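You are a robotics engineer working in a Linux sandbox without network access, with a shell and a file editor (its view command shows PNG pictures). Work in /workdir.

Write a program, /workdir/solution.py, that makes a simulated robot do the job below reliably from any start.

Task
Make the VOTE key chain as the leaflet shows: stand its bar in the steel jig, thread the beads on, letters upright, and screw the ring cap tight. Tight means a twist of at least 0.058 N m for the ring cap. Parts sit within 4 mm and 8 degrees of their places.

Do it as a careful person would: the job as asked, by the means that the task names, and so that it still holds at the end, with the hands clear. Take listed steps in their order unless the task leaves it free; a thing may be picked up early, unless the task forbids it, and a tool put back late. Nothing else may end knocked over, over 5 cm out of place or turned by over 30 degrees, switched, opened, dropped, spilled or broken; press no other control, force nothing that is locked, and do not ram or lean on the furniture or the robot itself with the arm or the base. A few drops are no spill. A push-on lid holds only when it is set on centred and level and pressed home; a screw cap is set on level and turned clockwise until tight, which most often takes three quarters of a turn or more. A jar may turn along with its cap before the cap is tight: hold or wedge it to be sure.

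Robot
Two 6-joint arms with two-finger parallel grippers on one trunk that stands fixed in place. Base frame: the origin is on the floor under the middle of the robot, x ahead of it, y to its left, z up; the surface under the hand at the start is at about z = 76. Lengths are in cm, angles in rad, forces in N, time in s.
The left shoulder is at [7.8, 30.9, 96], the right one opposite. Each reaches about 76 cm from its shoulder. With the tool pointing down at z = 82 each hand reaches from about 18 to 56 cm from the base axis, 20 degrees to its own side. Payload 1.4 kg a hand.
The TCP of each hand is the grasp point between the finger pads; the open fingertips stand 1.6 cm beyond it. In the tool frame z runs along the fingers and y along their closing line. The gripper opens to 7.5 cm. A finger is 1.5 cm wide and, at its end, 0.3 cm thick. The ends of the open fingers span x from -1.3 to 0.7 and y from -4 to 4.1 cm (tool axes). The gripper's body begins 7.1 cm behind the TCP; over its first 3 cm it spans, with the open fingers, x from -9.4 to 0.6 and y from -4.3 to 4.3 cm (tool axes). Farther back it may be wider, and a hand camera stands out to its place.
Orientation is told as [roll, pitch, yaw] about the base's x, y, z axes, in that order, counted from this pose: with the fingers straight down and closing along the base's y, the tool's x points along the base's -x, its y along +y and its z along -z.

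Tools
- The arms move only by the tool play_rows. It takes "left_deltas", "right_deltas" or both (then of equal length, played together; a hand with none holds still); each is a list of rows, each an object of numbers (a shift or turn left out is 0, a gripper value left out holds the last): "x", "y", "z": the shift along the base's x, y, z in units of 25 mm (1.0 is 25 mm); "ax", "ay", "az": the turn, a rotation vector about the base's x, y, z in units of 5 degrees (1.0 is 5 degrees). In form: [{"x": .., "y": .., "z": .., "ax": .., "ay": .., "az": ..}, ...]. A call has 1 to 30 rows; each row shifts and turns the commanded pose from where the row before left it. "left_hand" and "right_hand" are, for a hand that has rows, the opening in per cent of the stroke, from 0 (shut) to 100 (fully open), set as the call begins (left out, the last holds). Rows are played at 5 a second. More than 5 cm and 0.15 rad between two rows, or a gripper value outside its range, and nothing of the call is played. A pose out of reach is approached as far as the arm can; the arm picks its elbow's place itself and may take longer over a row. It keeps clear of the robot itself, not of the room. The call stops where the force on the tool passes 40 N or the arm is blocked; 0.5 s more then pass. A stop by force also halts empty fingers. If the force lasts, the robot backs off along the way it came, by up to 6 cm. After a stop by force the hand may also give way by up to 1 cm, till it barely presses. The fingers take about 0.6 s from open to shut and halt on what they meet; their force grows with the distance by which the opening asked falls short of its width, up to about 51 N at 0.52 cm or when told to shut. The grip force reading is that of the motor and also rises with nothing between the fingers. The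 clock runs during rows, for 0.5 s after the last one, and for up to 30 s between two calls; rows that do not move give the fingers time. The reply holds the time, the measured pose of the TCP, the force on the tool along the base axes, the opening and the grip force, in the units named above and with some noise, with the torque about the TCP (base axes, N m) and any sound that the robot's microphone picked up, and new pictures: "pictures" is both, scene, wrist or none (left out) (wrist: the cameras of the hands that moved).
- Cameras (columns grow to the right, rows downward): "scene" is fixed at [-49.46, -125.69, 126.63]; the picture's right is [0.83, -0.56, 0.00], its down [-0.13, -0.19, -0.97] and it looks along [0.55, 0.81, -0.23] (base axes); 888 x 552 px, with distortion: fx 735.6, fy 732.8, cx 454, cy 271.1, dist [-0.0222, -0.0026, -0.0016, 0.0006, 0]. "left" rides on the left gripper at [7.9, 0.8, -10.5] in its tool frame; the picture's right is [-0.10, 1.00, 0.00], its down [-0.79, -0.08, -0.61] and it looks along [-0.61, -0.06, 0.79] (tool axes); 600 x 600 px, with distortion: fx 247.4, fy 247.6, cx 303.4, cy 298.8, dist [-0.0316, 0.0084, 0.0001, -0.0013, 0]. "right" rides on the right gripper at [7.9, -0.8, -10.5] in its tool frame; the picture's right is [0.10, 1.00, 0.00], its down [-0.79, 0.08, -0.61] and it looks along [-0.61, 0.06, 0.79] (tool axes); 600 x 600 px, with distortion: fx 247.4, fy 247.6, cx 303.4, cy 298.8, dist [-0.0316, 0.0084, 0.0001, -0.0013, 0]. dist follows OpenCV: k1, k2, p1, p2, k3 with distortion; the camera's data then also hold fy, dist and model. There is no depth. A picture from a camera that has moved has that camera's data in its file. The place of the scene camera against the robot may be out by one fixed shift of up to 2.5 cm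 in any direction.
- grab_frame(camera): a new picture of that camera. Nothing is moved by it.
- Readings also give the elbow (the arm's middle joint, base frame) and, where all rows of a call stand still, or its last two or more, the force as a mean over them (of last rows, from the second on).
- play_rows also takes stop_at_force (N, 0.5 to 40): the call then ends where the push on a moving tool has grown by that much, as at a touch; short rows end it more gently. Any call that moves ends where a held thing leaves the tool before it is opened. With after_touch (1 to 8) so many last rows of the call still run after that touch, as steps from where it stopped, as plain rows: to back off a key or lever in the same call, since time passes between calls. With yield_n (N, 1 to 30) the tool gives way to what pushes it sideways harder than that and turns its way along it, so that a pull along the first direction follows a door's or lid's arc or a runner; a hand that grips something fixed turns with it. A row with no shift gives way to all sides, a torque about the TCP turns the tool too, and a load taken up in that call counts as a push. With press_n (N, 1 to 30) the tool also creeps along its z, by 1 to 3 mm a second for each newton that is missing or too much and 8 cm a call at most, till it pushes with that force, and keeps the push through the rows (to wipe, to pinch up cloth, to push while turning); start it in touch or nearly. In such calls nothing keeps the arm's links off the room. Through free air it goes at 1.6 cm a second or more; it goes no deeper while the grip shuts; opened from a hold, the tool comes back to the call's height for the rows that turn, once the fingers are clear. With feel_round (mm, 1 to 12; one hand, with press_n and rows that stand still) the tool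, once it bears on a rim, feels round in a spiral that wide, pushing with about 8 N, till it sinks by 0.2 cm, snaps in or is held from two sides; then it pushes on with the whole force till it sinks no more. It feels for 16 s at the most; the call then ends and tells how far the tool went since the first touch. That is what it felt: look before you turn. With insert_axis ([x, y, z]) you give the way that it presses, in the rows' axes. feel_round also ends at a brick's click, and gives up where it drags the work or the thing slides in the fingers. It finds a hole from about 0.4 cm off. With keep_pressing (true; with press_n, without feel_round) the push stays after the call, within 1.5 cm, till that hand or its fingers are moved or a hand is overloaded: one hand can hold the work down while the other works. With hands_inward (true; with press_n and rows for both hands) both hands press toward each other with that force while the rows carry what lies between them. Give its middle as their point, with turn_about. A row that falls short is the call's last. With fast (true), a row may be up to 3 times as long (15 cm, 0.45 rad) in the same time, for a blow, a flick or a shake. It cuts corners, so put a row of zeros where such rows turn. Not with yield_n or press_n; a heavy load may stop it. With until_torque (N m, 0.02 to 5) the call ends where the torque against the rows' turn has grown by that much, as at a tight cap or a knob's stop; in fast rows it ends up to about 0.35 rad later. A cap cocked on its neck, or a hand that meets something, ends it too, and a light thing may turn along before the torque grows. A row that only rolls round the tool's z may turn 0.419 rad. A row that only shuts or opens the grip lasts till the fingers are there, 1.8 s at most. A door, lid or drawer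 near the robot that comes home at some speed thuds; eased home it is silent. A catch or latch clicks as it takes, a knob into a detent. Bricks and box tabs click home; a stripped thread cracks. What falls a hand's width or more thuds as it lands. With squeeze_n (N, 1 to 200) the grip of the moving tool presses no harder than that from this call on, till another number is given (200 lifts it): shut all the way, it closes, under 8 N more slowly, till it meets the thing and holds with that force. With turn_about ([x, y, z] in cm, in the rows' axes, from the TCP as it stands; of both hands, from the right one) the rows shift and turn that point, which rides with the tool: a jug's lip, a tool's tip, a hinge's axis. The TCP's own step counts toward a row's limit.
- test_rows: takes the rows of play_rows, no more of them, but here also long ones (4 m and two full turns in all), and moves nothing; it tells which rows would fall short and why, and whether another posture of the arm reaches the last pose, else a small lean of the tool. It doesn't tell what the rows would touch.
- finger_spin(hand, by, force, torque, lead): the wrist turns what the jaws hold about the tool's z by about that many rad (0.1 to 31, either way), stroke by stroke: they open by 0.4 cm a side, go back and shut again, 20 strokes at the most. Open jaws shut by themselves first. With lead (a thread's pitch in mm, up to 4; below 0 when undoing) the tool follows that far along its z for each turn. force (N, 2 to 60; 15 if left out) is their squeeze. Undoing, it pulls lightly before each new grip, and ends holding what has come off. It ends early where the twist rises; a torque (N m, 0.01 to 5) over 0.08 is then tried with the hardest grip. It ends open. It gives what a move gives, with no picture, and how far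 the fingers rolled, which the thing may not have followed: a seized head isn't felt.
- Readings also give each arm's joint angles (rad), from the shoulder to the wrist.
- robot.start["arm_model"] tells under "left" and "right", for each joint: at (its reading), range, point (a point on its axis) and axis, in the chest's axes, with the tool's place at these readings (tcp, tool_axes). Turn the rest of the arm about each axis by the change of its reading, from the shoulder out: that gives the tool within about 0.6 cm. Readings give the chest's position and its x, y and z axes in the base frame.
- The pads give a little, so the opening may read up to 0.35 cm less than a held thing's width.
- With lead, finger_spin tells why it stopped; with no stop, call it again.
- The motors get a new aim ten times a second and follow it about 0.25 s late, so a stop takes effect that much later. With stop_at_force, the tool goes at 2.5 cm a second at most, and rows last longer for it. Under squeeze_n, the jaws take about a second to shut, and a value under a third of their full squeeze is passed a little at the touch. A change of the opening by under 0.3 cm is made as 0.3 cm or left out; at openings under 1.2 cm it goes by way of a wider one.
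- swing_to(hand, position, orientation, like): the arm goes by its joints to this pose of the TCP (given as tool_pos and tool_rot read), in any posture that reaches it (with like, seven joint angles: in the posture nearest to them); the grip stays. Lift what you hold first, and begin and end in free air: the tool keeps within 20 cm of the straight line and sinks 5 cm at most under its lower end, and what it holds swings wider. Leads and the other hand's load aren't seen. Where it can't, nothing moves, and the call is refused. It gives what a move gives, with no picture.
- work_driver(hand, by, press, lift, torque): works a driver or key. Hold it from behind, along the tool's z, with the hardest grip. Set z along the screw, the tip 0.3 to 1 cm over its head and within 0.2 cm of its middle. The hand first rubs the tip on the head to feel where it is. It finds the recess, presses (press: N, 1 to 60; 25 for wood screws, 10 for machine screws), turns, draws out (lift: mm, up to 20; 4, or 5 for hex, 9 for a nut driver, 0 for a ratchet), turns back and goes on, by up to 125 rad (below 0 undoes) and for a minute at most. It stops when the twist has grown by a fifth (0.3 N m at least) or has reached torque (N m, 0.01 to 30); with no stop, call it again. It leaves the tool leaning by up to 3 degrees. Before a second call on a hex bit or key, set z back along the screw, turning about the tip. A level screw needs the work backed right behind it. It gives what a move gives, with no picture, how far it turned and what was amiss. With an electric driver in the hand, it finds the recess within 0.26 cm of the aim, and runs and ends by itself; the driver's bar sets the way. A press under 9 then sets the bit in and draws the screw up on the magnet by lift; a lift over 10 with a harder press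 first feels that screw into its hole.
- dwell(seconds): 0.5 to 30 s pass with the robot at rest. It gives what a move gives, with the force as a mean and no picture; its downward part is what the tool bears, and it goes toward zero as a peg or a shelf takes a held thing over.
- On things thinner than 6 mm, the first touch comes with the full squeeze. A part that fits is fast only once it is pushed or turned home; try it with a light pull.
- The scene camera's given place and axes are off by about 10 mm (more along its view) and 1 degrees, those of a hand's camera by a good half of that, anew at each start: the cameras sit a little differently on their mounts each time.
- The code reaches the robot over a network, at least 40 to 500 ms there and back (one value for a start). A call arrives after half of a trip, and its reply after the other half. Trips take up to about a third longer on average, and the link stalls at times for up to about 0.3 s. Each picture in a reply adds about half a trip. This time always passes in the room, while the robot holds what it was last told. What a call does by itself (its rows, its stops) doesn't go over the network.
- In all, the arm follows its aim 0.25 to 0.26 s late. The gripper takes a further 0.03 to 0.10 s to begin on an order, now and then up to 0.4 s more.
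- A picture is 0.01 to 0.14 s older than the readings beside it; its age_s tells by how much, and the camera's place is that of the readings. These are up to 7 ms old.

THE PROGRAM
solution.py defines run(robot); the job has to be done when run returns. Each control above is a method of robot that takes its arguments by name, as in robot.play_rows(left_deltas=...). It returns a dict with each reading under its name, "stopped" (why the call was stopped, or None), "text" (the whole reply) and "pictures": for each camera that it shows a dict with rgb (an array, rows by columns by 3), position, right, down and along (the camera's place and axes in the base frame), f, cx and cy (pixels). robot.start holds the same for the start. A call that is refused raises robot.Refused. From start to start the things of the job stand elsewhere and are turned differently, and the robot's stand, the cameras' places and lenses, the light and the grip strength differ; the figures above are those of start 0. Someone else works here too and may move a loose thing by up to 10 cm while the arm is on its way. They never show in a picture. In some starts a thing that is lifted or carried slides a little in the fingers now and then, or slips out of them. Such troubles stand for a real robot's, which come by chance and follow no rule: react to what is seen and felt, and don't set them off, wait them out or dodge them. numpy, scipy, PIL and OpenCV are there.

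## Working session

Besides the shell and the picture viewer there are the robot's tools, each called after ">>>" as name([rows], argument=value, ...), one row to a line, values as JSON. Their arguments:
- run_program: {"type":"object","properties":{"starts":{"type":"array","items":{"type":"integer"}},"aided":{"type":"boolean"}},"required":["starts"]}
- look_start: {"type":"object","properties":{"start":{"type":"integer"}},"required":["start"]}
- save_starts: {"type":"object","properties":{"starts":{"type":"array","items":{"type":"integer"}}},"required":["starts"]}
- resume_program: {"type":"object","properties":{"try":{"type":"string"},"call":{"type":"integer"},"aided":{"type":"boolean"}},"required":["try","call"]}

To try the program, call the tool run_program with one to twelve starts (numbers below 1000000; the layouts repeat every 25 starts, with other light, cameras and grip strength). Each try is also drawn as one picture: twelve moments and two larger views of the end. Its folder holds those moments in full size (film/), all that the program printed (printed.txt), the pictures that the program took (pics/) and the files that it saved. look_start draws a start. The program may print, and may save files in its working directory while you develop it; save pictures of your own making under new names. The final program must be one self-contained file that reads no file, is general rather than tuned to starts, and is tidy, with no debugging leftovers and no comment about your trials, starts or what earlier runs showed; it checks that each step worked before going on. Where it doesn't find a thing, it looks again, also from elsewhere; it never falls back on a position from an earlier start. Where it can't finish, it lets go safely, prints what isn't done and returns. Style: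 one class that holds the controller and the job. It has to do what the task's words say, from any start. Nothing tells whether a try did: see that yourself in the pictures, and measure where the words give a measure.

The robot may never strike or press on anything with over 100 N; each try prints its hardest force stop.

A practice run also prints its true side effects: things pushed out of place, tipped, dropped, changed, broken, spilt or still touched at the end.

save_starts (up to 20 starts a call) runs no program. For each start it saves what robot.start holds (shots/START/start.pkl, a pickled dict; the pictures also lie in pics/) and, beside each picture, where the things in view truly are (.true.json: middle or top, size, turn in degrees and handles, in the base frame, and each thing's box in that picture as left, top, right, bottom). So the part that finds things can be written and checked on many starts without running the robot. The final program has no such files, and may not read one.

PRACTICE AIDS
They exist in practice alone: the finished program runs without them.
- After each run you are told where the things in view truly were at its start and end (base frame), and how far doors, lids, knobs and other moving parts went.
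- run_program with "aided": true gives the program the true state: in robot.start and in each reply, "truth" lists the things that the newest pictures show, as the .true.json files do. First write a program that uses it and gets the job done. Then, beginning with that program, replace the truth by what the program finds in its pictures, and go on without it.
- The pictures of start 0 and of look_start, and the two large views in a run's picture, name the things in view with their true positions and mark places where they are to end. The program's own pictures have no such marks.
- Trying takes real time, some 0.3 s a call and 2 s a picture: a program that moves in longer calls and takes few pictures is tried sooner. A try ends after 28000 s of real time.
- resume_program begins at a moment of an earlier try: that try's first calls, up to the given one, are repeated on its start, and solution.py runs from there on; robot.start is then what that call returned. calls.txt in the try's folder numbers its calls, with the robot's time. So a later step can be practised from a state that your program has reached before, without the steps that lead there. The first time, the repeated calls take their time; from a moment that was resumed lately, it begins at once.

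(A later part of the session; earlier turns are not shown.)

```bash
cd /workdir
mkdir -p dev; cat > dev/kin.py <<'E'
import numpy as np, cv2
from scipy.spatial.transform import Rotation as Rot
DOWN = np.diag([-1.0, 1.0, -1.0])
def rot(v): return cv2.Rodrigues(np.asarray(v, float))[0]
def rotvec(R): return Rot.from_matrix(R).as_rotvec()
def rx(a): return rot([a,0,0])
def ry(a): return rot([0,a,0])
def rz(a): return rot([0,0,a])
def pose(R=None,p=(0,0,0)):
    T=np.eye(4)
    if R is not None: T[:3,:3]=R
    T[:3,3]=p; return T
def inv(T): return pose(T[:3,:3].T,-T[:3,:3].T@T[:3,3])
def apply(T,P): return np.asarray(P,float)@T[:3,:3].T+T[:3,3]
def aim(yaw,pitch,roll=0.0):
    return rz(yaw)@rx(roll)@ry(-pitch)@DOWN
def read_pose(r,h): return pose(Rot.from_euler('xyz',r[h+'_tool_rot']).as_matrix()@DOWN,r[h+'_tool_pos'])
LO=np.array([-2.58,-1.536,0.035,-1.536,-1.536,-2.059]); HI=np.array([2.58,2.059,3.054,1.536,1.536,2.059])
def ik(T,h):
    base=np.array([6,30 if h=='left' else -30,96.0])
    W=apply(T,[-4.42,0,-16.63])-base
    q1=np.arctan2(W[1],W[0])
    M=rz(-q1)@T[:3,:3]@DOWN
    a,b,c=Rot.from_matrix(M).as_euler('YXZ')
    phi=np.pi+a
    r=np.hypot(W[0],W[1])-2.0-7.4*np.sin(phi); z=W[2]-7.4*np.cos(phi)
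    cs=(r*r+z*z-26.4**2-25.225**2)/(2*26.4*25.225)
    if abs(cs)>1: return None
    e=np.arccos(cs); q2=np.arctan2(r,z)-np.arctan2(25.225*np.sin(e),26.4+25.225*cs)
    q3=e+0.2402
    return np.array([q1,q2,q3,phi-q2-q3,b,-c])
def ok(T,h,m=0.03):
    q=ik(T,h); return q is not None and (q>LO+m).all() and (q<HI-m).all() and q[2]>0.5
def cam_pose(p): 
    R=np.array([p['right'],p['down'],p['along']]).T; u,_,v=np.linalg.svd(R)
    return pose(u@v,p['position'])
def project(p,T,P):
    K=np.array([[p['f'],0,p['cx']],[0,p['fy'],p['cy']],[0,0,1]])
    Q=apply(inv(T),np.asarray(P,float).reshape(-1,3))
    return cv2.projectPoints(Q,np.zeros(3),np.zeros(3),K,np.array(p['dist'],float))[0][:,0]
class Bot:
    def __init__(s,robot):
        s.robot=robot; s.r=robot.start; s.cmd={h:read_pose(s.r,h) for h in('left','right')}; s.n=0; s.truth={}
        s.note(s.r)
    def note(s,r):
        if 'truth' in r and r['truth']:
            tr=r['truth']; tr=tr['things'] if isinstance(tr,dict) else tr
            seen={}
            for t in tr: seen.setdefault(t['name'],[]).append(t)
            s.truth.update(seen)
    def rows(s,A,B,n=None,step=3.0,turn=0.13):
        d=B[:3,3]-A[:3,3]; w=rotvec(B[:3,:3]@A[:3,:3].T)
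        n=n or max(1,int(np.ceil(max(np.linalg.norm(d)/step,np.linalg.norm(w)/turn))))
        v=np.r_[d/2.5,w/np.radians(5)]/n
        return [dict(zip(('x','y','z','ax','ay','az'),map(float,v)))]*n
    def go(s,h,T,step=3.0,turn=0.13,hand=None,**k):
        rows=s.rows(s.cmd[h],T,step=step,turn=turn)
        if hand is not None: k[h+'_hand']=hand
        for i in range(0,len(rows),30):
            s.r=s.robot.play_rows(**{h+'_deltas':rows[i:i+30]},**k)
            if s.r['stopped']: break
        s.cmd[h]=T.copy(); M=read_pose(s.r,h)
        print(h,s.r['time_s'],'err',np.round(M[:3,3]-T[:3,3],2),np.round(np.degrees(rotvec(M[:3,:3]@T[:3,:3].T)),1),'F',s.r[h+'_wrist_force'],s.r[h+'_ft_torque'],'w',s.r[h+'_width'],s.r['stopped'])
        if s.r['stopped']: s.cmd[h]=M
        return s.r
    def shot(s,cam,tag=''):
        import pickle
        r=s.robot.grab_frame(camera=cam); s.note(r)
        d=dict(r); d['last']={k:v for k,v in s.r.items() if k!='pictures'}; d['cam']=cam
        pickle.dump(d,open(f'shot{s.n:03d}.pkl','wb')); s.n+=1
        return r
E
python3 - <<'E'
import sys,pickle; sys.path.insert(0,'/workdir/dev')
from kin import *
for s in (0,3,7):
    d=pickle.load(open(f'/workdir/shots/{s}/start.pkl','rb'))
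    for h in ('left','right'):
        print(np.round(ik(read_pose(d,h),h),3),d[h+'_joint angles'])
        print(np.round(inv(read_pose(d,h))@cam_pose(d['pictures'][h]),3)[:3].tolist())
E
cat > solution.py <<'E'
import sys,time; sys.path.insert(0,'/workdir/dev')
from kin import *
def run(robot):
    b=Bot(robot); D=np.radians
    print(type(robot.start['truth']))
    P=lambda n:np.array(b.truth[n][0]['centre'])
    jig,bar,board=P('beading jig'),P('key chain bar'),P('bead board')
    def view(h,p,yaw,pitch,**k):
        T=pose(aim(D(yaw),D(pitch)),p)
        if not ok(T,h): print('no ik',p,yaw,pitch,ik(T,h)); return
        b.go(h,T,**k); t=time.time(); r=b.shot(h); print(b.n-1,np.round(ik(T,h),3),b.r[h+'_joint angles'],round(time.time()-t,1))
        return r
    b.go('left',pose(aim(0,D(20)),[32,40,95]))
    r=view('right',[42,-12,96],20,30); print(r.keys(),r['text'])
    view('right',[46,2,98],30,60)
    view('right',[46,10,94],30,50)
    view('right',[40,-10,94],30,30)
    view('right',jig+[0,0,5],30,20)
    view('right',jig+[0,0,5],30,20,hand=50)
    view('right',jig+[0,0,5],30,20,hand=22)
    view('right',jig+[0,0,5],30,20,hand=0)
    view('right',jig+[0,0,5],30,45,hand=100)
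    view('right',jig+[0,0,5],-10,45)
    view('right',jig+[0,0,5],70,45)
    view('right',jig+[0,0,5],110,20)
    b.go('right',pose(aim(D(60),D(30)),[38,-12,95]))
    view('left',[44,24,94],-15,45)
    view('left',[45,22,84],-15,30)
    view('left',P('ring cap')+[0,0,4],-15,10)
    view('left',P('ring cap')+[0,0,4],-15,45)
    view('left',P('ring cap')+[6,-1,6],-15,55)
    view('left',[36,12,95],-60,55)
    view('left',[37,-2,95],-80,55)
    b.shot('right'); b.shot('scene')
E
```

```text
[0.46  0.09  1.728 1.323 0.007 0.454] [-0.459, 0.089, 0.0, 1.73, 1.323, 1.578, -0.456]
[[-0.099, -0.787, -0.609, 7.947], [0.995, -0.078, -0.061, 0.801], [0.001, -0.612, 0.791, -10.459]]
[0.204 0.271 1.416 1.451 0.005 0.201] [0.204, 0.271, 0.0, 1.417, 1.45, 1.566, 0.199]
[[0.098, -0.787, -0.609, 7.982], [0.995, 0.077, 0.06, -0.814], [-0.0, -0.612, 0.791, -10.44]]
[-2.090e-01  1.310e-01  1.670e+00  1.336e+00  1.000e-03 -2.040e-01] [0.208, 0.129, 0.0, 1.67, 1.335, 1.573, 0.202]
[[-0.098, -0.787, -0.609, 7.952], [0.995, -0.077, -0.06, 0.82], [0.0, -0.612, 0.791, -10.47]]
[0.807 0.378 1.357 1.401 0.006 0.802] [0.808, 0.379, 0.0, 1.356, 1.401, 1.566, 0.803]
[[0.097, -0.787, -0.609, 7.994], [0.995, 0.078, 0.059, -0.766], [0.001, -0.612, 0.791, -10.447]]
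[-0.472  0.153  1.644  1.34   0.002 -0.468] [0.473, 0.154, 0.0, 1.642, 1.34, 1.574, 0.468]
[[-0.098, -0.788, -0.608, 7.891], [0.995, -0.079, -0.058, 0.768], [-0.002, -0.61, 0.792, -10.48]]
[-0.417  0.091  1.726  1.33  -0.008 -0.414] [-0.417, 0.089, 0.0, 1.728, 1.328, 1.58, -0.414]
[[0.097, -0.788, -0.609, 7.952], [0.995, 0.077, 0.059, -0.726], [-0.0, -0.611, 0.791, -10.445]]
```

>>> run_program(starts=[3], aided=true)

```text
start 3: the program ran to its end; ended at 44 s after 42 calls; force stops 0; side effects: none; picture: runs/004_start3/film.png
truly, at the start (base frame, cm): beading jig middle [45.4, -5.5, 77.1], turned 37.0 degrees; key chain bar middle [48.6, 6.2, 83.2], turned -90.0 degrees; round bead middle [53.4, 21.2, 76.8], turned -164.0 degrees; gold e bead middle [39.6, 25.3, 76.8], turned -43.0 degrees; red t bead middle [43.4, 25.8, 77.6], turned -85.0 degrees; silver o bead middle [48.6, 25.8, 77.6], turned -76.0 degrees; blue v bead middle [43.5, 8.8, 77.6], turned 104.0 degrees; round bead middle [45.0, 20.1, 77.5], turned -60.0 degrees; ring cap middle [39.6, 15.5, 76.5], turned -173.0 degrees; bead board middle [46.0, 16.0, 77.0], turned -90.0 degrees; key chain leaflet middle [61.0, 5.0, 90.5], turned -90.0 degrees
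truly, at the end (base frame, cm): beading jig middle [45.4, -5.5, 77.1], turned 37.0 degrees; key chain bar middle [48.6, 6.2, 83.2], turned -90.0 degrees; round bead middle [53.4, 21.2, 76.8], turned -164.0 degrees; gold e bead middle [39.6, 25.3, 76.8], turned -43.0 degrees; red t bead middle [43.4, 25.8, 77.6], turned -85.0 degrees; silver o bead middle [48.6, 25.8, 77.6], turned -76.0 degrees; blue v bead middle [43.5, 8.8, 77.6], turned 104.0 degrees; round bead middle [45.0, 20.1, 77.5], turned -60.0 degrees; ring cap middle [39.6, 15.5, 76.5], turned -173.0 degrees; key chain leaflet middle [61.0, 5.0, 90.5], turned -90.0 degrees; bead board middle [46.0, 16.0, 77.0], turned -90.0 degrees; charm mould right edge middle [74.5, -14.3, 76.2], turned to -0.0 degrees (shut 0.0, open 80.0); charm mould middle [74.5, -8.0, 76.4], turned -90.0 degrees; charm mould left edge middle [74.5, -1.8, 76.2], turned to 0.0 degrees (shut 0.0, open 80.0); coaster mould middle [70.0, -33.5, 76.8], turned -90.0 degrees; white resin blank middle [77.3, -11.8, 76.5], turned -90.0 degrees
truly, parts that move: charm mould right edge turns from 0 (shut) to 80 (open) degrees: -0 at the start, -0 to -0 on the way, -0 at the end; charm mould left edge turns from 0 (shut) to 80 (open) degrees: 0 at the start, 0 to 0 on the way, 0 at the end; kitchen scale tare button slides from 0 (shut) to 2 (open) mm: -0 at the start, -0 to -0 on the way, -0 at the end; letter mould left edge turns from 0 (shut) to 80 (open) degrees: 0 at the start, 0 to 0 on the way, 0 at the end
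.2 err [ 0.05 -0.06  0.08] [ 0.1 -0.1  0.1] F [2.6, 2.1, 0.3] [0.03, 0.0, 0.0] w 0.0 None
7 [ 0.557  0.706  1.508  0.579 -0.012  0.032] [0.555, 0.703, 0.0, 1.51, 0.578, 1.581, 0.028] 0.8
right 18.1 err [-0.13  0.01 -0.09] [-0.1  0.8 -0. ] F [3.7, 1.1, -1.8] [-0.04, 0.03, 0.0] w 7.49 None
8 [ 0.564  0.477  2.086 -0.207 -0.028  0.028] [0.564, 0.478, 0.0, 2.08, -0.19, 1.595, 0.031] 0.9
right 20.3 err [-0.02  0.04  0.18] [ 0.2 -0.1  0.4] F [-2.6, -2.9, 0.4] [0.02, -0.02, 0.09] w 7.49 None
9 [ 0.7    0.566  1.885  0.12  -0.573  0.702] [0.7, 0.559, 0.0, 1.89, 0.113, 2.138, 0.695] 0.7
right 23.5 err [ 0.14 -0.06  0.16] [ 0.  -0.5 -0.7] F [-0.2, 0.0, 0.9] [-0.05, 0.0, -0.02] w 7.49 None
10 [ 0.423  0.55   1.921  0.062  0.532 -0.629] [0.422, 0.543, 0.0, 1.932, 0.045, 1.049, -0.62] 0.9
right 26.1 err [-0.07  0.03  0.11] [ 0.3 -0.1 -0.5] F [3.3, 1.4, -0.4] [0.02, 0.04, -0.04] w 7.49 None
11 [ 0.524  0.829  1.272  0.978  0.344 -1.385] [0.524, 0.82, 0.0, 1.285, 0.967, 1.223, -1.377] 0.8
right 28.5 err [-0.09 -0.03 -0.12] [ 0.1 -0.2  0.6] F [3.2, 0.9, 0.3] [0.03, -0.04, 0.05] w 7.49 None
left 30.8 err [-0.15 -0.27  0.01] [ 0.2  0.1 -0.3] F [1.5, -0.4, 2.1] [0.01, 0.04, -0.06] w 7.49 None
12 [-0.126 -0.044  2.187  0.217 -0.096  0.096] [0.134, -0.047, 0.0, 2.189, 0.222, 1.478, -0.096] 1.0
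left 32.6 err [-0.01 -0.09 -0.11] [ 0.  -0.3 -0.1] F [-3.8, 0.6, 0.0] [-0.01, 0.06, -0.05] w 7.49 None
13 [-0.195  0.332  2.064  0.223 -0.033  0.058] [0.197, 0.33, 0.0, 2.073, 0.209, 1.539, -0.058] 0.8
left 34.5 err [ 0.03 -0.24  0.07] [-0.3 -0.4 -0.3] F [-4.2, 2.8, 1.2] [-0.05, -0.04, -0.05] w 7.49 None
14 [-0.402  0.541  1.844  0.584  0.024 -0.138] [0.407, 0.538, 0.0, 1.847, 0.578, 1.593, 0.138] 0.7
left 36.5 err [-0.07 -0.04 -0.12] [-0.2  0.3  0.1] F [1.5, -0.1, 0.3] [-0.03, 0.07, -0.01] w 7.49 None
15 [-0.452  0.257  2.528 -0.42   0.134 -0.135] [0.452, 0.26, 0.0, 2.529, -0.421, 1.702, 0.14] 1.1
left 38.1 err [-0.12  0.11  0.02] [-0.1  0.3  0.1] F [-0.8, -0.9, 3.8] [0.07, 0.1, 0.05] w 7.49 None
16 [-0.412  0.357  2.424 -0.594  0.123 -0.087] [0.41, 0.351, 0.0, 2.426, -0.585, 1.693, 0.089] 0.7
left 40.6 err [ 0.    0.08 -0.06] [-0.1 -0.1  0.5] F [1.6, -1.6, -1.7] [0.0, -0.04, 0.08] w 7.49 None
17 [-0.331 -0.2    2.362  0.157 -0.568  0.463] [0.33, -0.204, 0.0, 2.37, 0.148, 1.007, -0.457] 0.9
left 42.6 err [0.15 0.04 0.29] [-0.2 -0.1  0.4] F [-3.6, 2.6, -2.1] [0.01, -0.03, 0.05] w 7.49 None
18 [-0.627  0.187  1.973  0.184 -0.606  0.507] [0.625, 0.182, 0.0, 1.97, 0.183, 0.969, -0.501] 1.2
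```

```bash
cd /workdir; head -22 runs/004_start3/printed.txt | cut -c1-400; cat > dev/mont.py <<'E'
import sys,pickle,cv2,numpy as np
def load(run,i):
    d=pickle.load(open(f'{run}/shot{i:03d}.pkl','rb')); return d,d['pictures'][d['cam']]
def sheet(ims,cols,out):
    while len(ims)%cols: ims.append(np.zeros_like(ims[0]))
    cv2.imwrite(out,np.vstack([np.hstack(ims[i:i+cols]) for i in range(0,len(ims),cols)])[:,:,::-1],[cv2.IMWRITE_JPEG_QUALITY,88])
if __name__=='__main__':
    run=sys.argv[1]; ims=[]
    for i in map(int,sys.argv[3:]):
        d,p=load(run,i); im=np.ascontiguousarray(p['rgb'][::-1,::-1][60:500]); cv2.putText(im,str(i),(5,25),0,0.8,(255,255,0),2); ims.append(im)
    sheet(ims,int(sys.argv[2]),'/workdir/tmp/a.jpg')
E
python3 dev/mont.py runs/004_start3 3 1 4 6 13 15 18
```

```text
<class 'list'>
left 1.9 err [0.02 0.1  0.01] [-0.1  0.4  0.1] F [2.9, 0.8, 2.0] [-0.01, 0.07, 0.05] w 7.49 None
right 3.8 err [-0.01 -0.1  -0.12] [-0.2  0.1 -0.5] F [3.0, 2.0, 0.8] [-0.05, 0.02, -0.1] w 7.49 None
0 [ 0.478  0.193  1.733  0.696 -0.064  0.112] [0.478, 0.194, 0.0, 1.737, 0.696, 1.642, 0.119] 0.9
dict_keys(['stopped', 'text', 'taken', 'truth', 'pictures']) taken
right 5.8 err [-0.05  0.1   0.03] [ 0.3  0.4 -0.2] F [-0.7, 0.2, 1.7] [-0.04, 0.05, -0.03] w 7.49 None
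1 [ 0.722  0.26   1.858 -0.015 -0.171  0.1  ] [0.721, 0.262, 0.0, 1.854, -0.007, 1.74, 0.11] 0.9
right 7.5 err [-0.01  0.1   0.07] [ 0.1 -0.3  0.2] F [-3.2, -2.4, -0.2] [0.04, -0.04, 0.03] w 7.49 None
2 [ 0.84   0.594  1.412  0.288 -0.241  0.207] [0.841, 0.592, 0.0, 1.417, 0.279, 1.812, 0.202] 0.7
right 9.9 err [0.04 0.1  0.08] [ 0.2 -0.4 -0.3] F [2.9, 3.0, 0.3] [0.03, -0.07, -0.09] w 7.49 None
3 [ 0.533  0.173  1.837  0.608 -0.005  0.008] [0.536, 0.169, 0.0, 1.84, 0.602, 1.581, 0.016] 0.7
right 11.9 err [ 0.08 -0.03  0.18] [ 0.1 -0.2  0.1] F [-4.3, -2.8, 0.0] [-0.01, -0.05, 0.06] w 7.49 None
4 [ 0.557  0.706  1.508  0.579 -0.012  0.032] [0.555, 0.7, 0.0, 1.511, 0.576, 1.583, 0.03] 1.1
right 13.3 err [0.1  0.04 0.15] [-0.1 -0.2  0.3] F [-4.3, -2.9, 0.8] [0.03, -0.03, 0.02] w 3.8 None
5 [ 0.557  0.706  1.508  0.579 -0.012  0.032] [0.559, 0.703, 0.0, 1.504, 0.579, 1.585, 0.028] 0.7
right 14.8 err [ 0.12 -0.05  0.15] [ 0.2 -0.1  0.2] F [0.2, 0.2, 0.8] [-0.04, -0.03, 0.0] w 1.71 None
6 [ 0.557  0.706  1.508  0.579 -0.012  0.032] [0.555, 0.703, 0.0, 1.506, 0.579, 1.58, 0.028] 0.8
right 16.2 err [ 0.05 -0.06  0.08] [ 0.1 -0.1  0.1] F [2.6, 2.1, 0.3] [0.03, 0.0, 0.0] w 0.0 None
7 [ 0.557  0.706  1.508  0.579 -0.012  0.032] [0.555, 0.703, 0.0, 1.51, 0.578, 1.581, 0.028] 0.8
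right 18.1 err [-0.13  0.01 -0.09] [-0.1  0.8 -0. ] F [3.7, 1.1, -1.8] [-0.04, 0.03, 0.0] w 7.49 None
8 [ 0.564  0.477  2.086 -0.207 -0.028  0.028] [0.564, 0.478, 0.0, 2.08, -0.19, 1.595, 0.031] 0.9
right 20.3 err [-0.02  0.04  0.18] [ 0.2 -0.1  0.4] F [-2.6, -2.9, 0.4] [0.02, -0.02, 0.09] w 7.49 None
```

View /workdir/tmp/a.jpg

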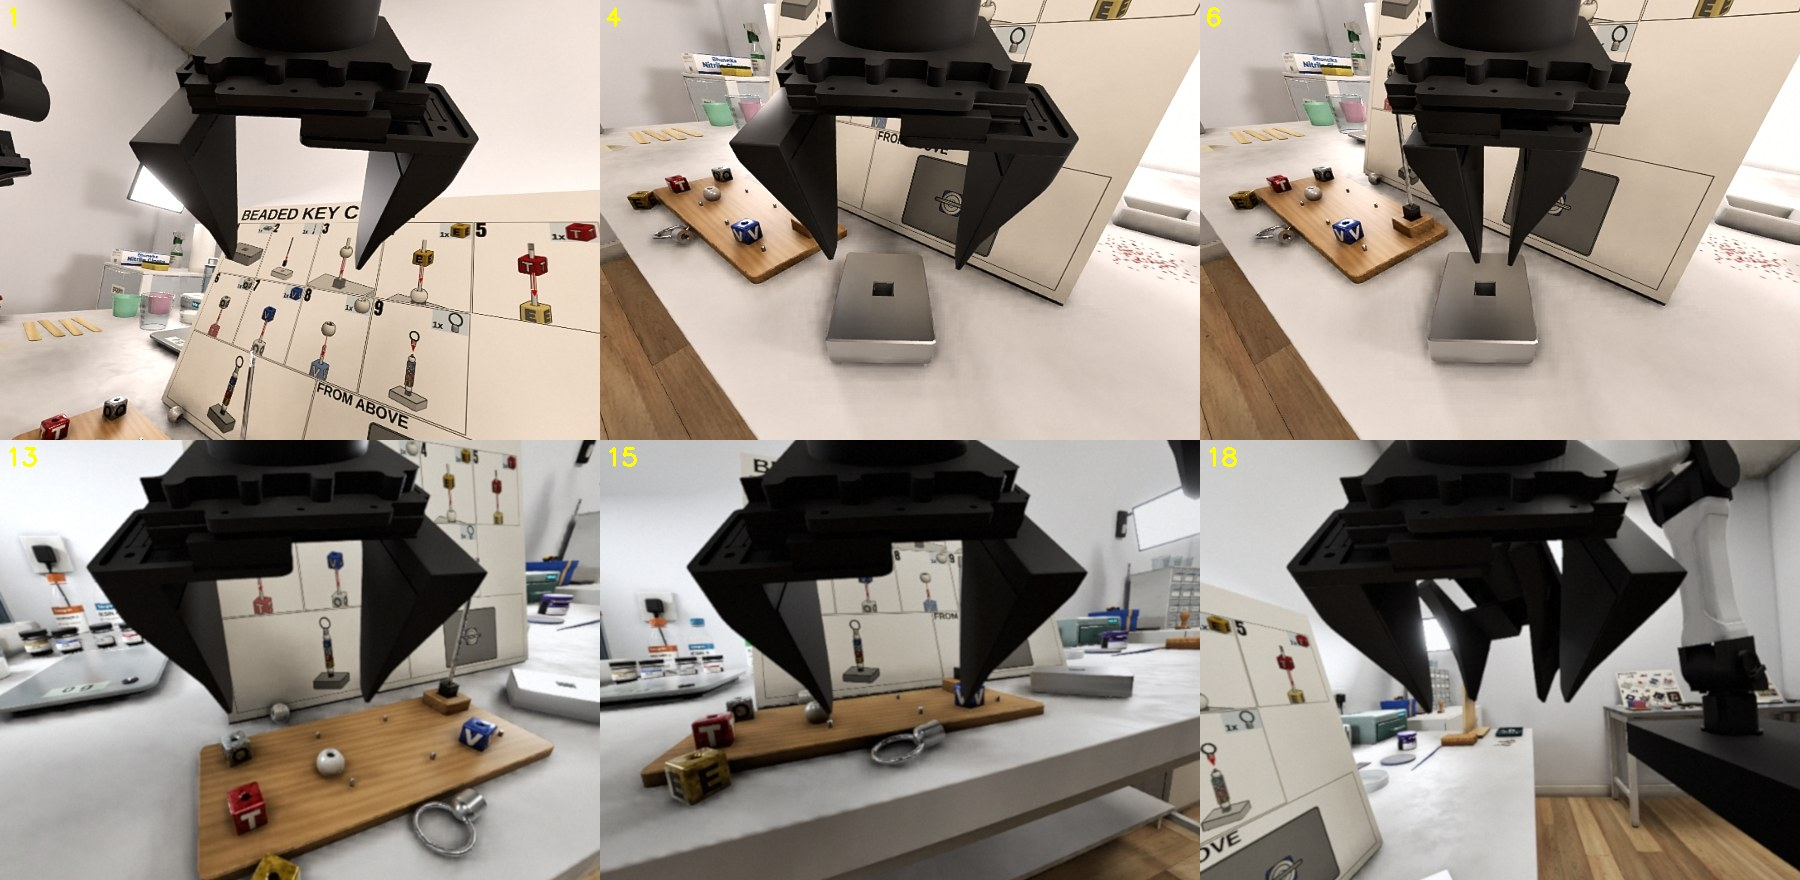

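```bash
cd /workdir; cat > dev/truecam.py <<'E'
import sys; sys.path.insert(0,'/workdir/dev')
from kin import *; from mont import load
from scipy.optimize import least_squares
import itertools
C=np.array(list(itertools.product((-.5,.5),repeat=3)))
def true_cam(p,things):
    T0=cam_pose(p)
    th=[t for t in things if 'box' in t and t.get('tilt',1)==0 and 'centre' in t and 0<t['box'][0] and t['box'][2]<600 and 0<t['box'][1] and t['box'][3]<600]
    if len(th)<4: return None,0,0
    P=np.vstack([(C*t['size'])@rz(np.radians(t['yaw'])).T+t['centre'] for t in th]); B=np.array([t['box'] for t in th],float)
    def res(x):
        uv=project(p,T0@pose(rot(x[:3]),x[3:]),P).reshape(-1,8,2)
        return (np.hstack([uv.min(1),uv.max(1)])-B).ravel()
    s=least_squares(res,np.zeros(6),loss='soft_l1',f_scale=0.7)
    return T0@pose(rot(s.x[:3]),s.x[3:]),len(th),np.median(abs(s.fun))
if __name__=='__main__':
    for i in range(19):
        d,p=load(sys.argv[1],i); T,n,e=true_cam(p,d['truth'])
        if T is None: continue
        T0=cam_pose(p); M=read_pose(d['last'],d['cam']); Mt=T@inv(T0)@M; E=inv(M)@Mt
        print(i,d['cam'],n,round(e,2),'cam d',np.round(T[:3,3]-T0[:3,3],2),'tcp d',np.round(Mt[:3,3]-M[:3,3],2),'rot w',np.round(np.degrees(rotvec(T[:3,:3]@T0[:3,:3].T)),1),'tool',np.round(E[:3,3],2),np.round(np.degrees(rotvec(E[:3,:3])),1))
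    import pickle,json
    for s in range(0,25,2):
        d=pickle.load(open(f'/workdir/shots/{s}/start.pkl','rb'))
        for h in ('left','right'):
            p=d['pictures'][h]; T,n,e=true_cam(p,json.load(open(f'/workdir/shots/{s}/pics/000_{h}.true.json'))['things'])
            if T is None: continue
            T0=cam_pose(p); M=read_pose(d,h); Mt=T@inv(T0)@M
            print(s,h,n,round(e,2),'cam d',np.round(T[:3,3]-T0[:3,3],2),'tcp d',np.round(Mt[:3,3]-M[:3,3],2),'rot w',np.round(np.degrees(rotvec(T[:3,:3]@T0[:3,:3].T)),1))
E
python3 dev/truecam.py runs/004_start3
```

```text
0 left 10 0.74 cam d [-0.13 -0.97 -0.14] tcp d [-0.42 -0.89 -0.36] rot w [-0.6  1.7  1.4]
0 right 9 0.93 cam d [0.28 1.19 1.45] tcp d [0.17 0.43 1.34] rot w [-1.4  0.7 -3.6]
2 left 9 1.07 cam d [-1.32 -1.91  0.2 ] tcp d [-1.06 -0.96  0.38] rot w [ 2.7 -1.4  3.3]
2 right 12 2.01 cam d [-5.7  -0.04 -3.44] tcp d [-4.19  0.76 -1.98] rot w [ 0.6 -9.4  4.5]
4 left 9 2.66 cam d [-3.02  4.4  -5.59] tcp d [-1.7   2.89 -4.19] rot w [-5.7 -8.3 -3.6]
4 right 10 1.17 cam d [-2.59  2.97  0.22] tcp d [-2.25  1.44  0.48] rot w [-5.6 -1.8 -3.7]
6 left 6 0.98 cam d [-1.09 -1.03 -0.7 ] tcp d [-0.65 -0.1  -0.38] rot w [ 4.  -2.4  1.5]
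6 right 8 1.61 cam d [-3.41 -2.76 -2.04] tcp d [-2.2  -1.93 -0.9 ] rot w [ 5.3 -6.9 -0.5]
8 left 6 1.05 cam d [ 0.14 -0.87  2.08] tcp d [-0.28 -0.3   1.75] rot w [ 3.8  2.2 -1. ]
8 right 7 1.68 cam d [-2.83  2.11 -0.15] tcp d [-2.51  0.8   0.08] rot w [-4.8 -1.7 -3.1]
10 left 10 0.54 cam d [-1.94  1.09 -0.07] tcp d [-1.37  0.93  0.39] rot w [-2.2 -3.   1.6]
10 right 9 1.59 cam d [-2.68  4.29  0.04] tcp d [-1.87  2.91  0.7 ] rot w [-4.7 -4.6 -3.7]
12 left 9 0.82 cam d [-1.05 -0.54 -0.31] tcp d [-0.74  0.08 -0.1 ] rot w [ 1.5 -1.6  2.6]
12 right 10 1.25 cam d [-3.4   1.23  0.07] tcp d [-2.47  1.34  0.85] rot w [-1.5 -5.6  2.6]
14 left 10 0.91 cam d [-3.28  1.76 -1.89] tcp d [-2.07  1.2  -0.8 ] rot w [-3.2 -7.   0. ]
14 right 9 1.35 cam d [-2.6   2.92  0.88] tcp d [-2.07  1.81  1.26] rot w [-3.6 -2.8 -3.3]
16 left 8 1.37 cam d [-5.82 -1.48 -4.67] tcp d [-4.19 -0.93 -3.23] rot w [ 2.9 -9.5  0.4]
16 right 8 2.06 cam d [-1.59  3.17  2.78] tcp d [-1.53  1.88  2.79] rot w [-7.8 -0.4  0.9]
18 left 10 1.52 cam d [-6.89 -6.01  8.14] tcp d [-7.03 -4.06  8.1 ] rot w [7.  0.6 4.8]
18 right 7 1.25 cam d [-4.73 -0.75  2.49] tcp d [-4.08 -1.74  3.01] rot w [-4.6 -3.7 -1.2]
20 left 9 1.07 cam d [ 0.41 -0.91  5.16] tcp d [-0.34  0.2   4.62] rot w [2.1 4.1 5.3]
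20 right 7 1.05 cam d [ 0.33  0.06 -0.3 ] tcp d [-0.28 -0.3  -0.77] rot w [-0.8  3.4 -1.5]
22 left 9 1.6 cam d [-4.25 -1.98  2.97] tcp d [-3.9  -0.67  3.25] rot w [ 2.3 -2.   6.3]
22 right 6 1.72 cam d [-1.72 -2.6  -2.42] tcp d [-1.4  -2.13 -2.12] rot w [ 2.3 -1.8  0.4]
24 left 8 0.74 cam d [ 0.55 -1.4   1.64] tcp d [-0.08 -0.59  1.17] rot w [0.3 3.5 5.7]
24 right 8 1.81 cam d [-11.91  -0.81 -16.83] tcp d [ -8.04  -0.54 -12.1 ] rot w [  3.8 -26.7  -1.6]
```

```bash
cd /workdir; python3 - <<'E'
import sys; sys.path.insert(0,'/workdir/dev')
from kin import *; from mont import *
import itertools
d,p=load('runs/004_start3',4); print(d['truth'][:2]); print({k:v for k,v in p.items() if k!='rgb'})
C=np.array(list(itertools.product((-.5,.5),repeat=3)))
ims=[]
for i in (3,4,10,11,13,14):
    d,p=load('runs/004_start3',i); im=p['rgb'].copy()
    for t in d['truth']:
        if not any(w in t['name'] for w in('bead','bar')) or t['tilt']: continue
        sz=list(t['size']); c=list(t['centre'])
        if 'board' in t['name']: sz[2]=.8; c[2]=76.4
        uv=project(p,cam_pose(p),(C*sz)@rz(np.radians(t['yaw'])).T+c)
        for a in range(8):
            for b in (1,2,4):
                if not a&b and abs(uv).max()<2000: cv2.line(im,tuple(np.int32(uv[a]*16)),tuple(np.int32(uv[a|b]*16)),(0,255,0),1,cv2.LINE_AA,4)
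    ims.append(np.ascontiguousarray(im[::-1,::-1][200:600]))
sheet(ims,3,'tmp/a.jpg')
E
```

```text
[{'name': 'beading jig', 'centre': [45.4, -5.5, 77.1], 'size': [8.0, 6.0, 2.2], 'yaw': 37.0, 'tilt': 0, 'foot_top_z': [76.0, 78.2]}, {'name': 'key chain bar', 'centre': [48.6, 6.2, 83.2], 'size': [1.2, 1.2, 12.8], 'yaw': -90.0, 'tilt': 0, 'foot_top_z': [76.8, 89.6]}]
{'position': array([ 36.24, -11.78,  89.3 ]), 'right': array([-0.5778,  0.8154, -0.0356]), 'down': array([0.4157, 0.3316, 0.8469]), 'along': array([ 0.7024,  0.4745, -0.5305]), 'f': 247.4, 'cx': 303.4, 'cy': 298.8, 'fy': 247.6, 'dist': array([-0.0316,  0.0084,  0.0001, -0.0013,  0.    ]), 'model': 'radial', 'age_s': 0.043}
```

View /workdir/tmp/a.jpg

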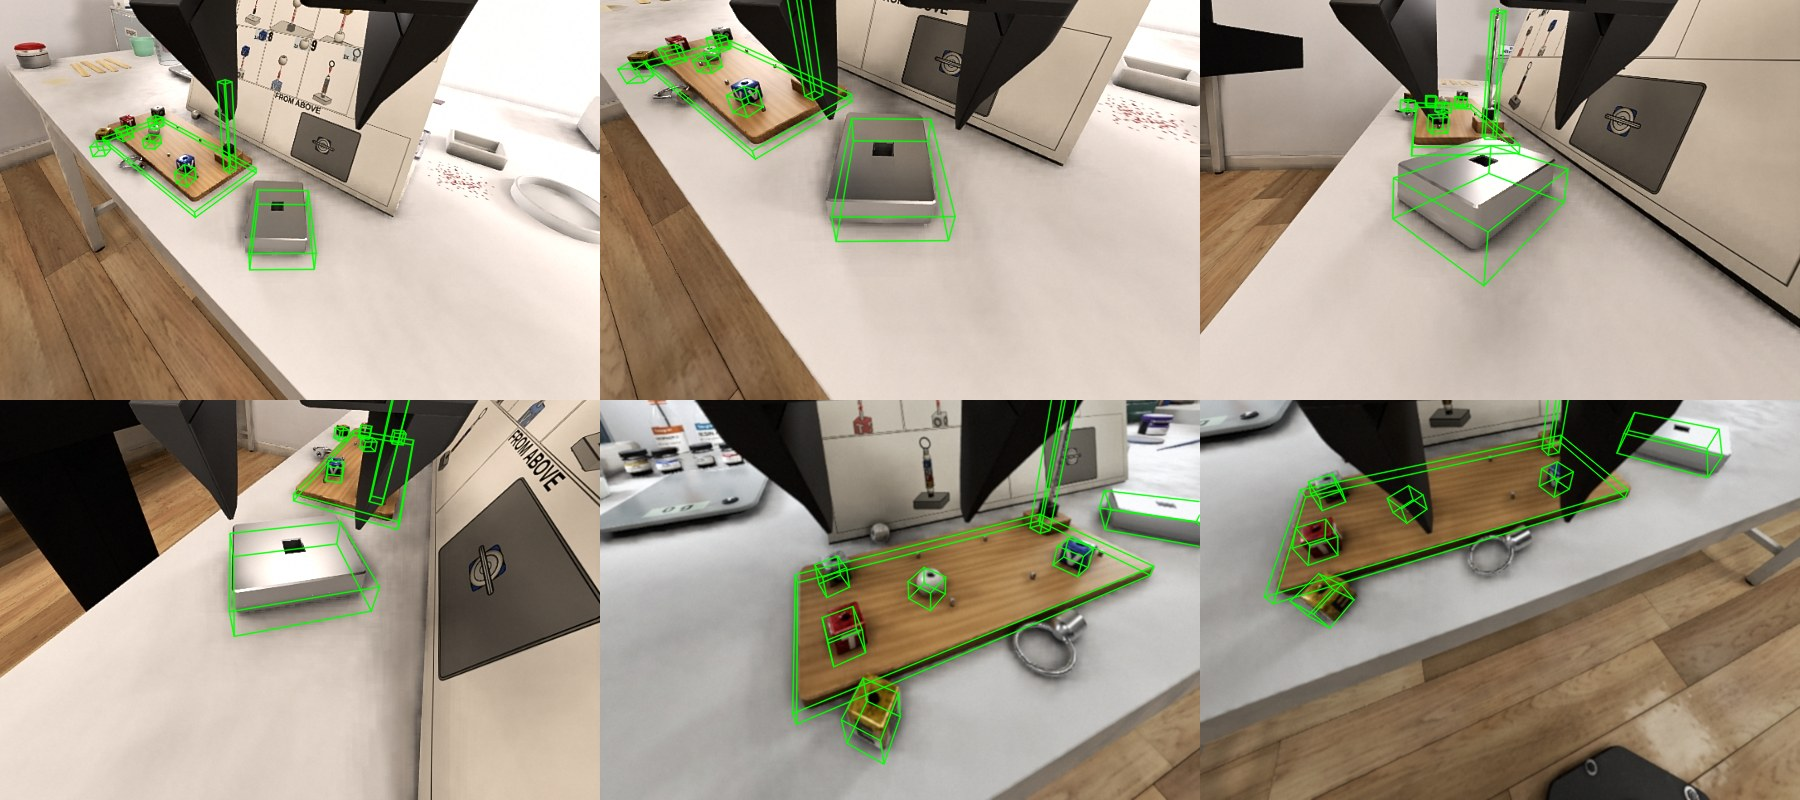

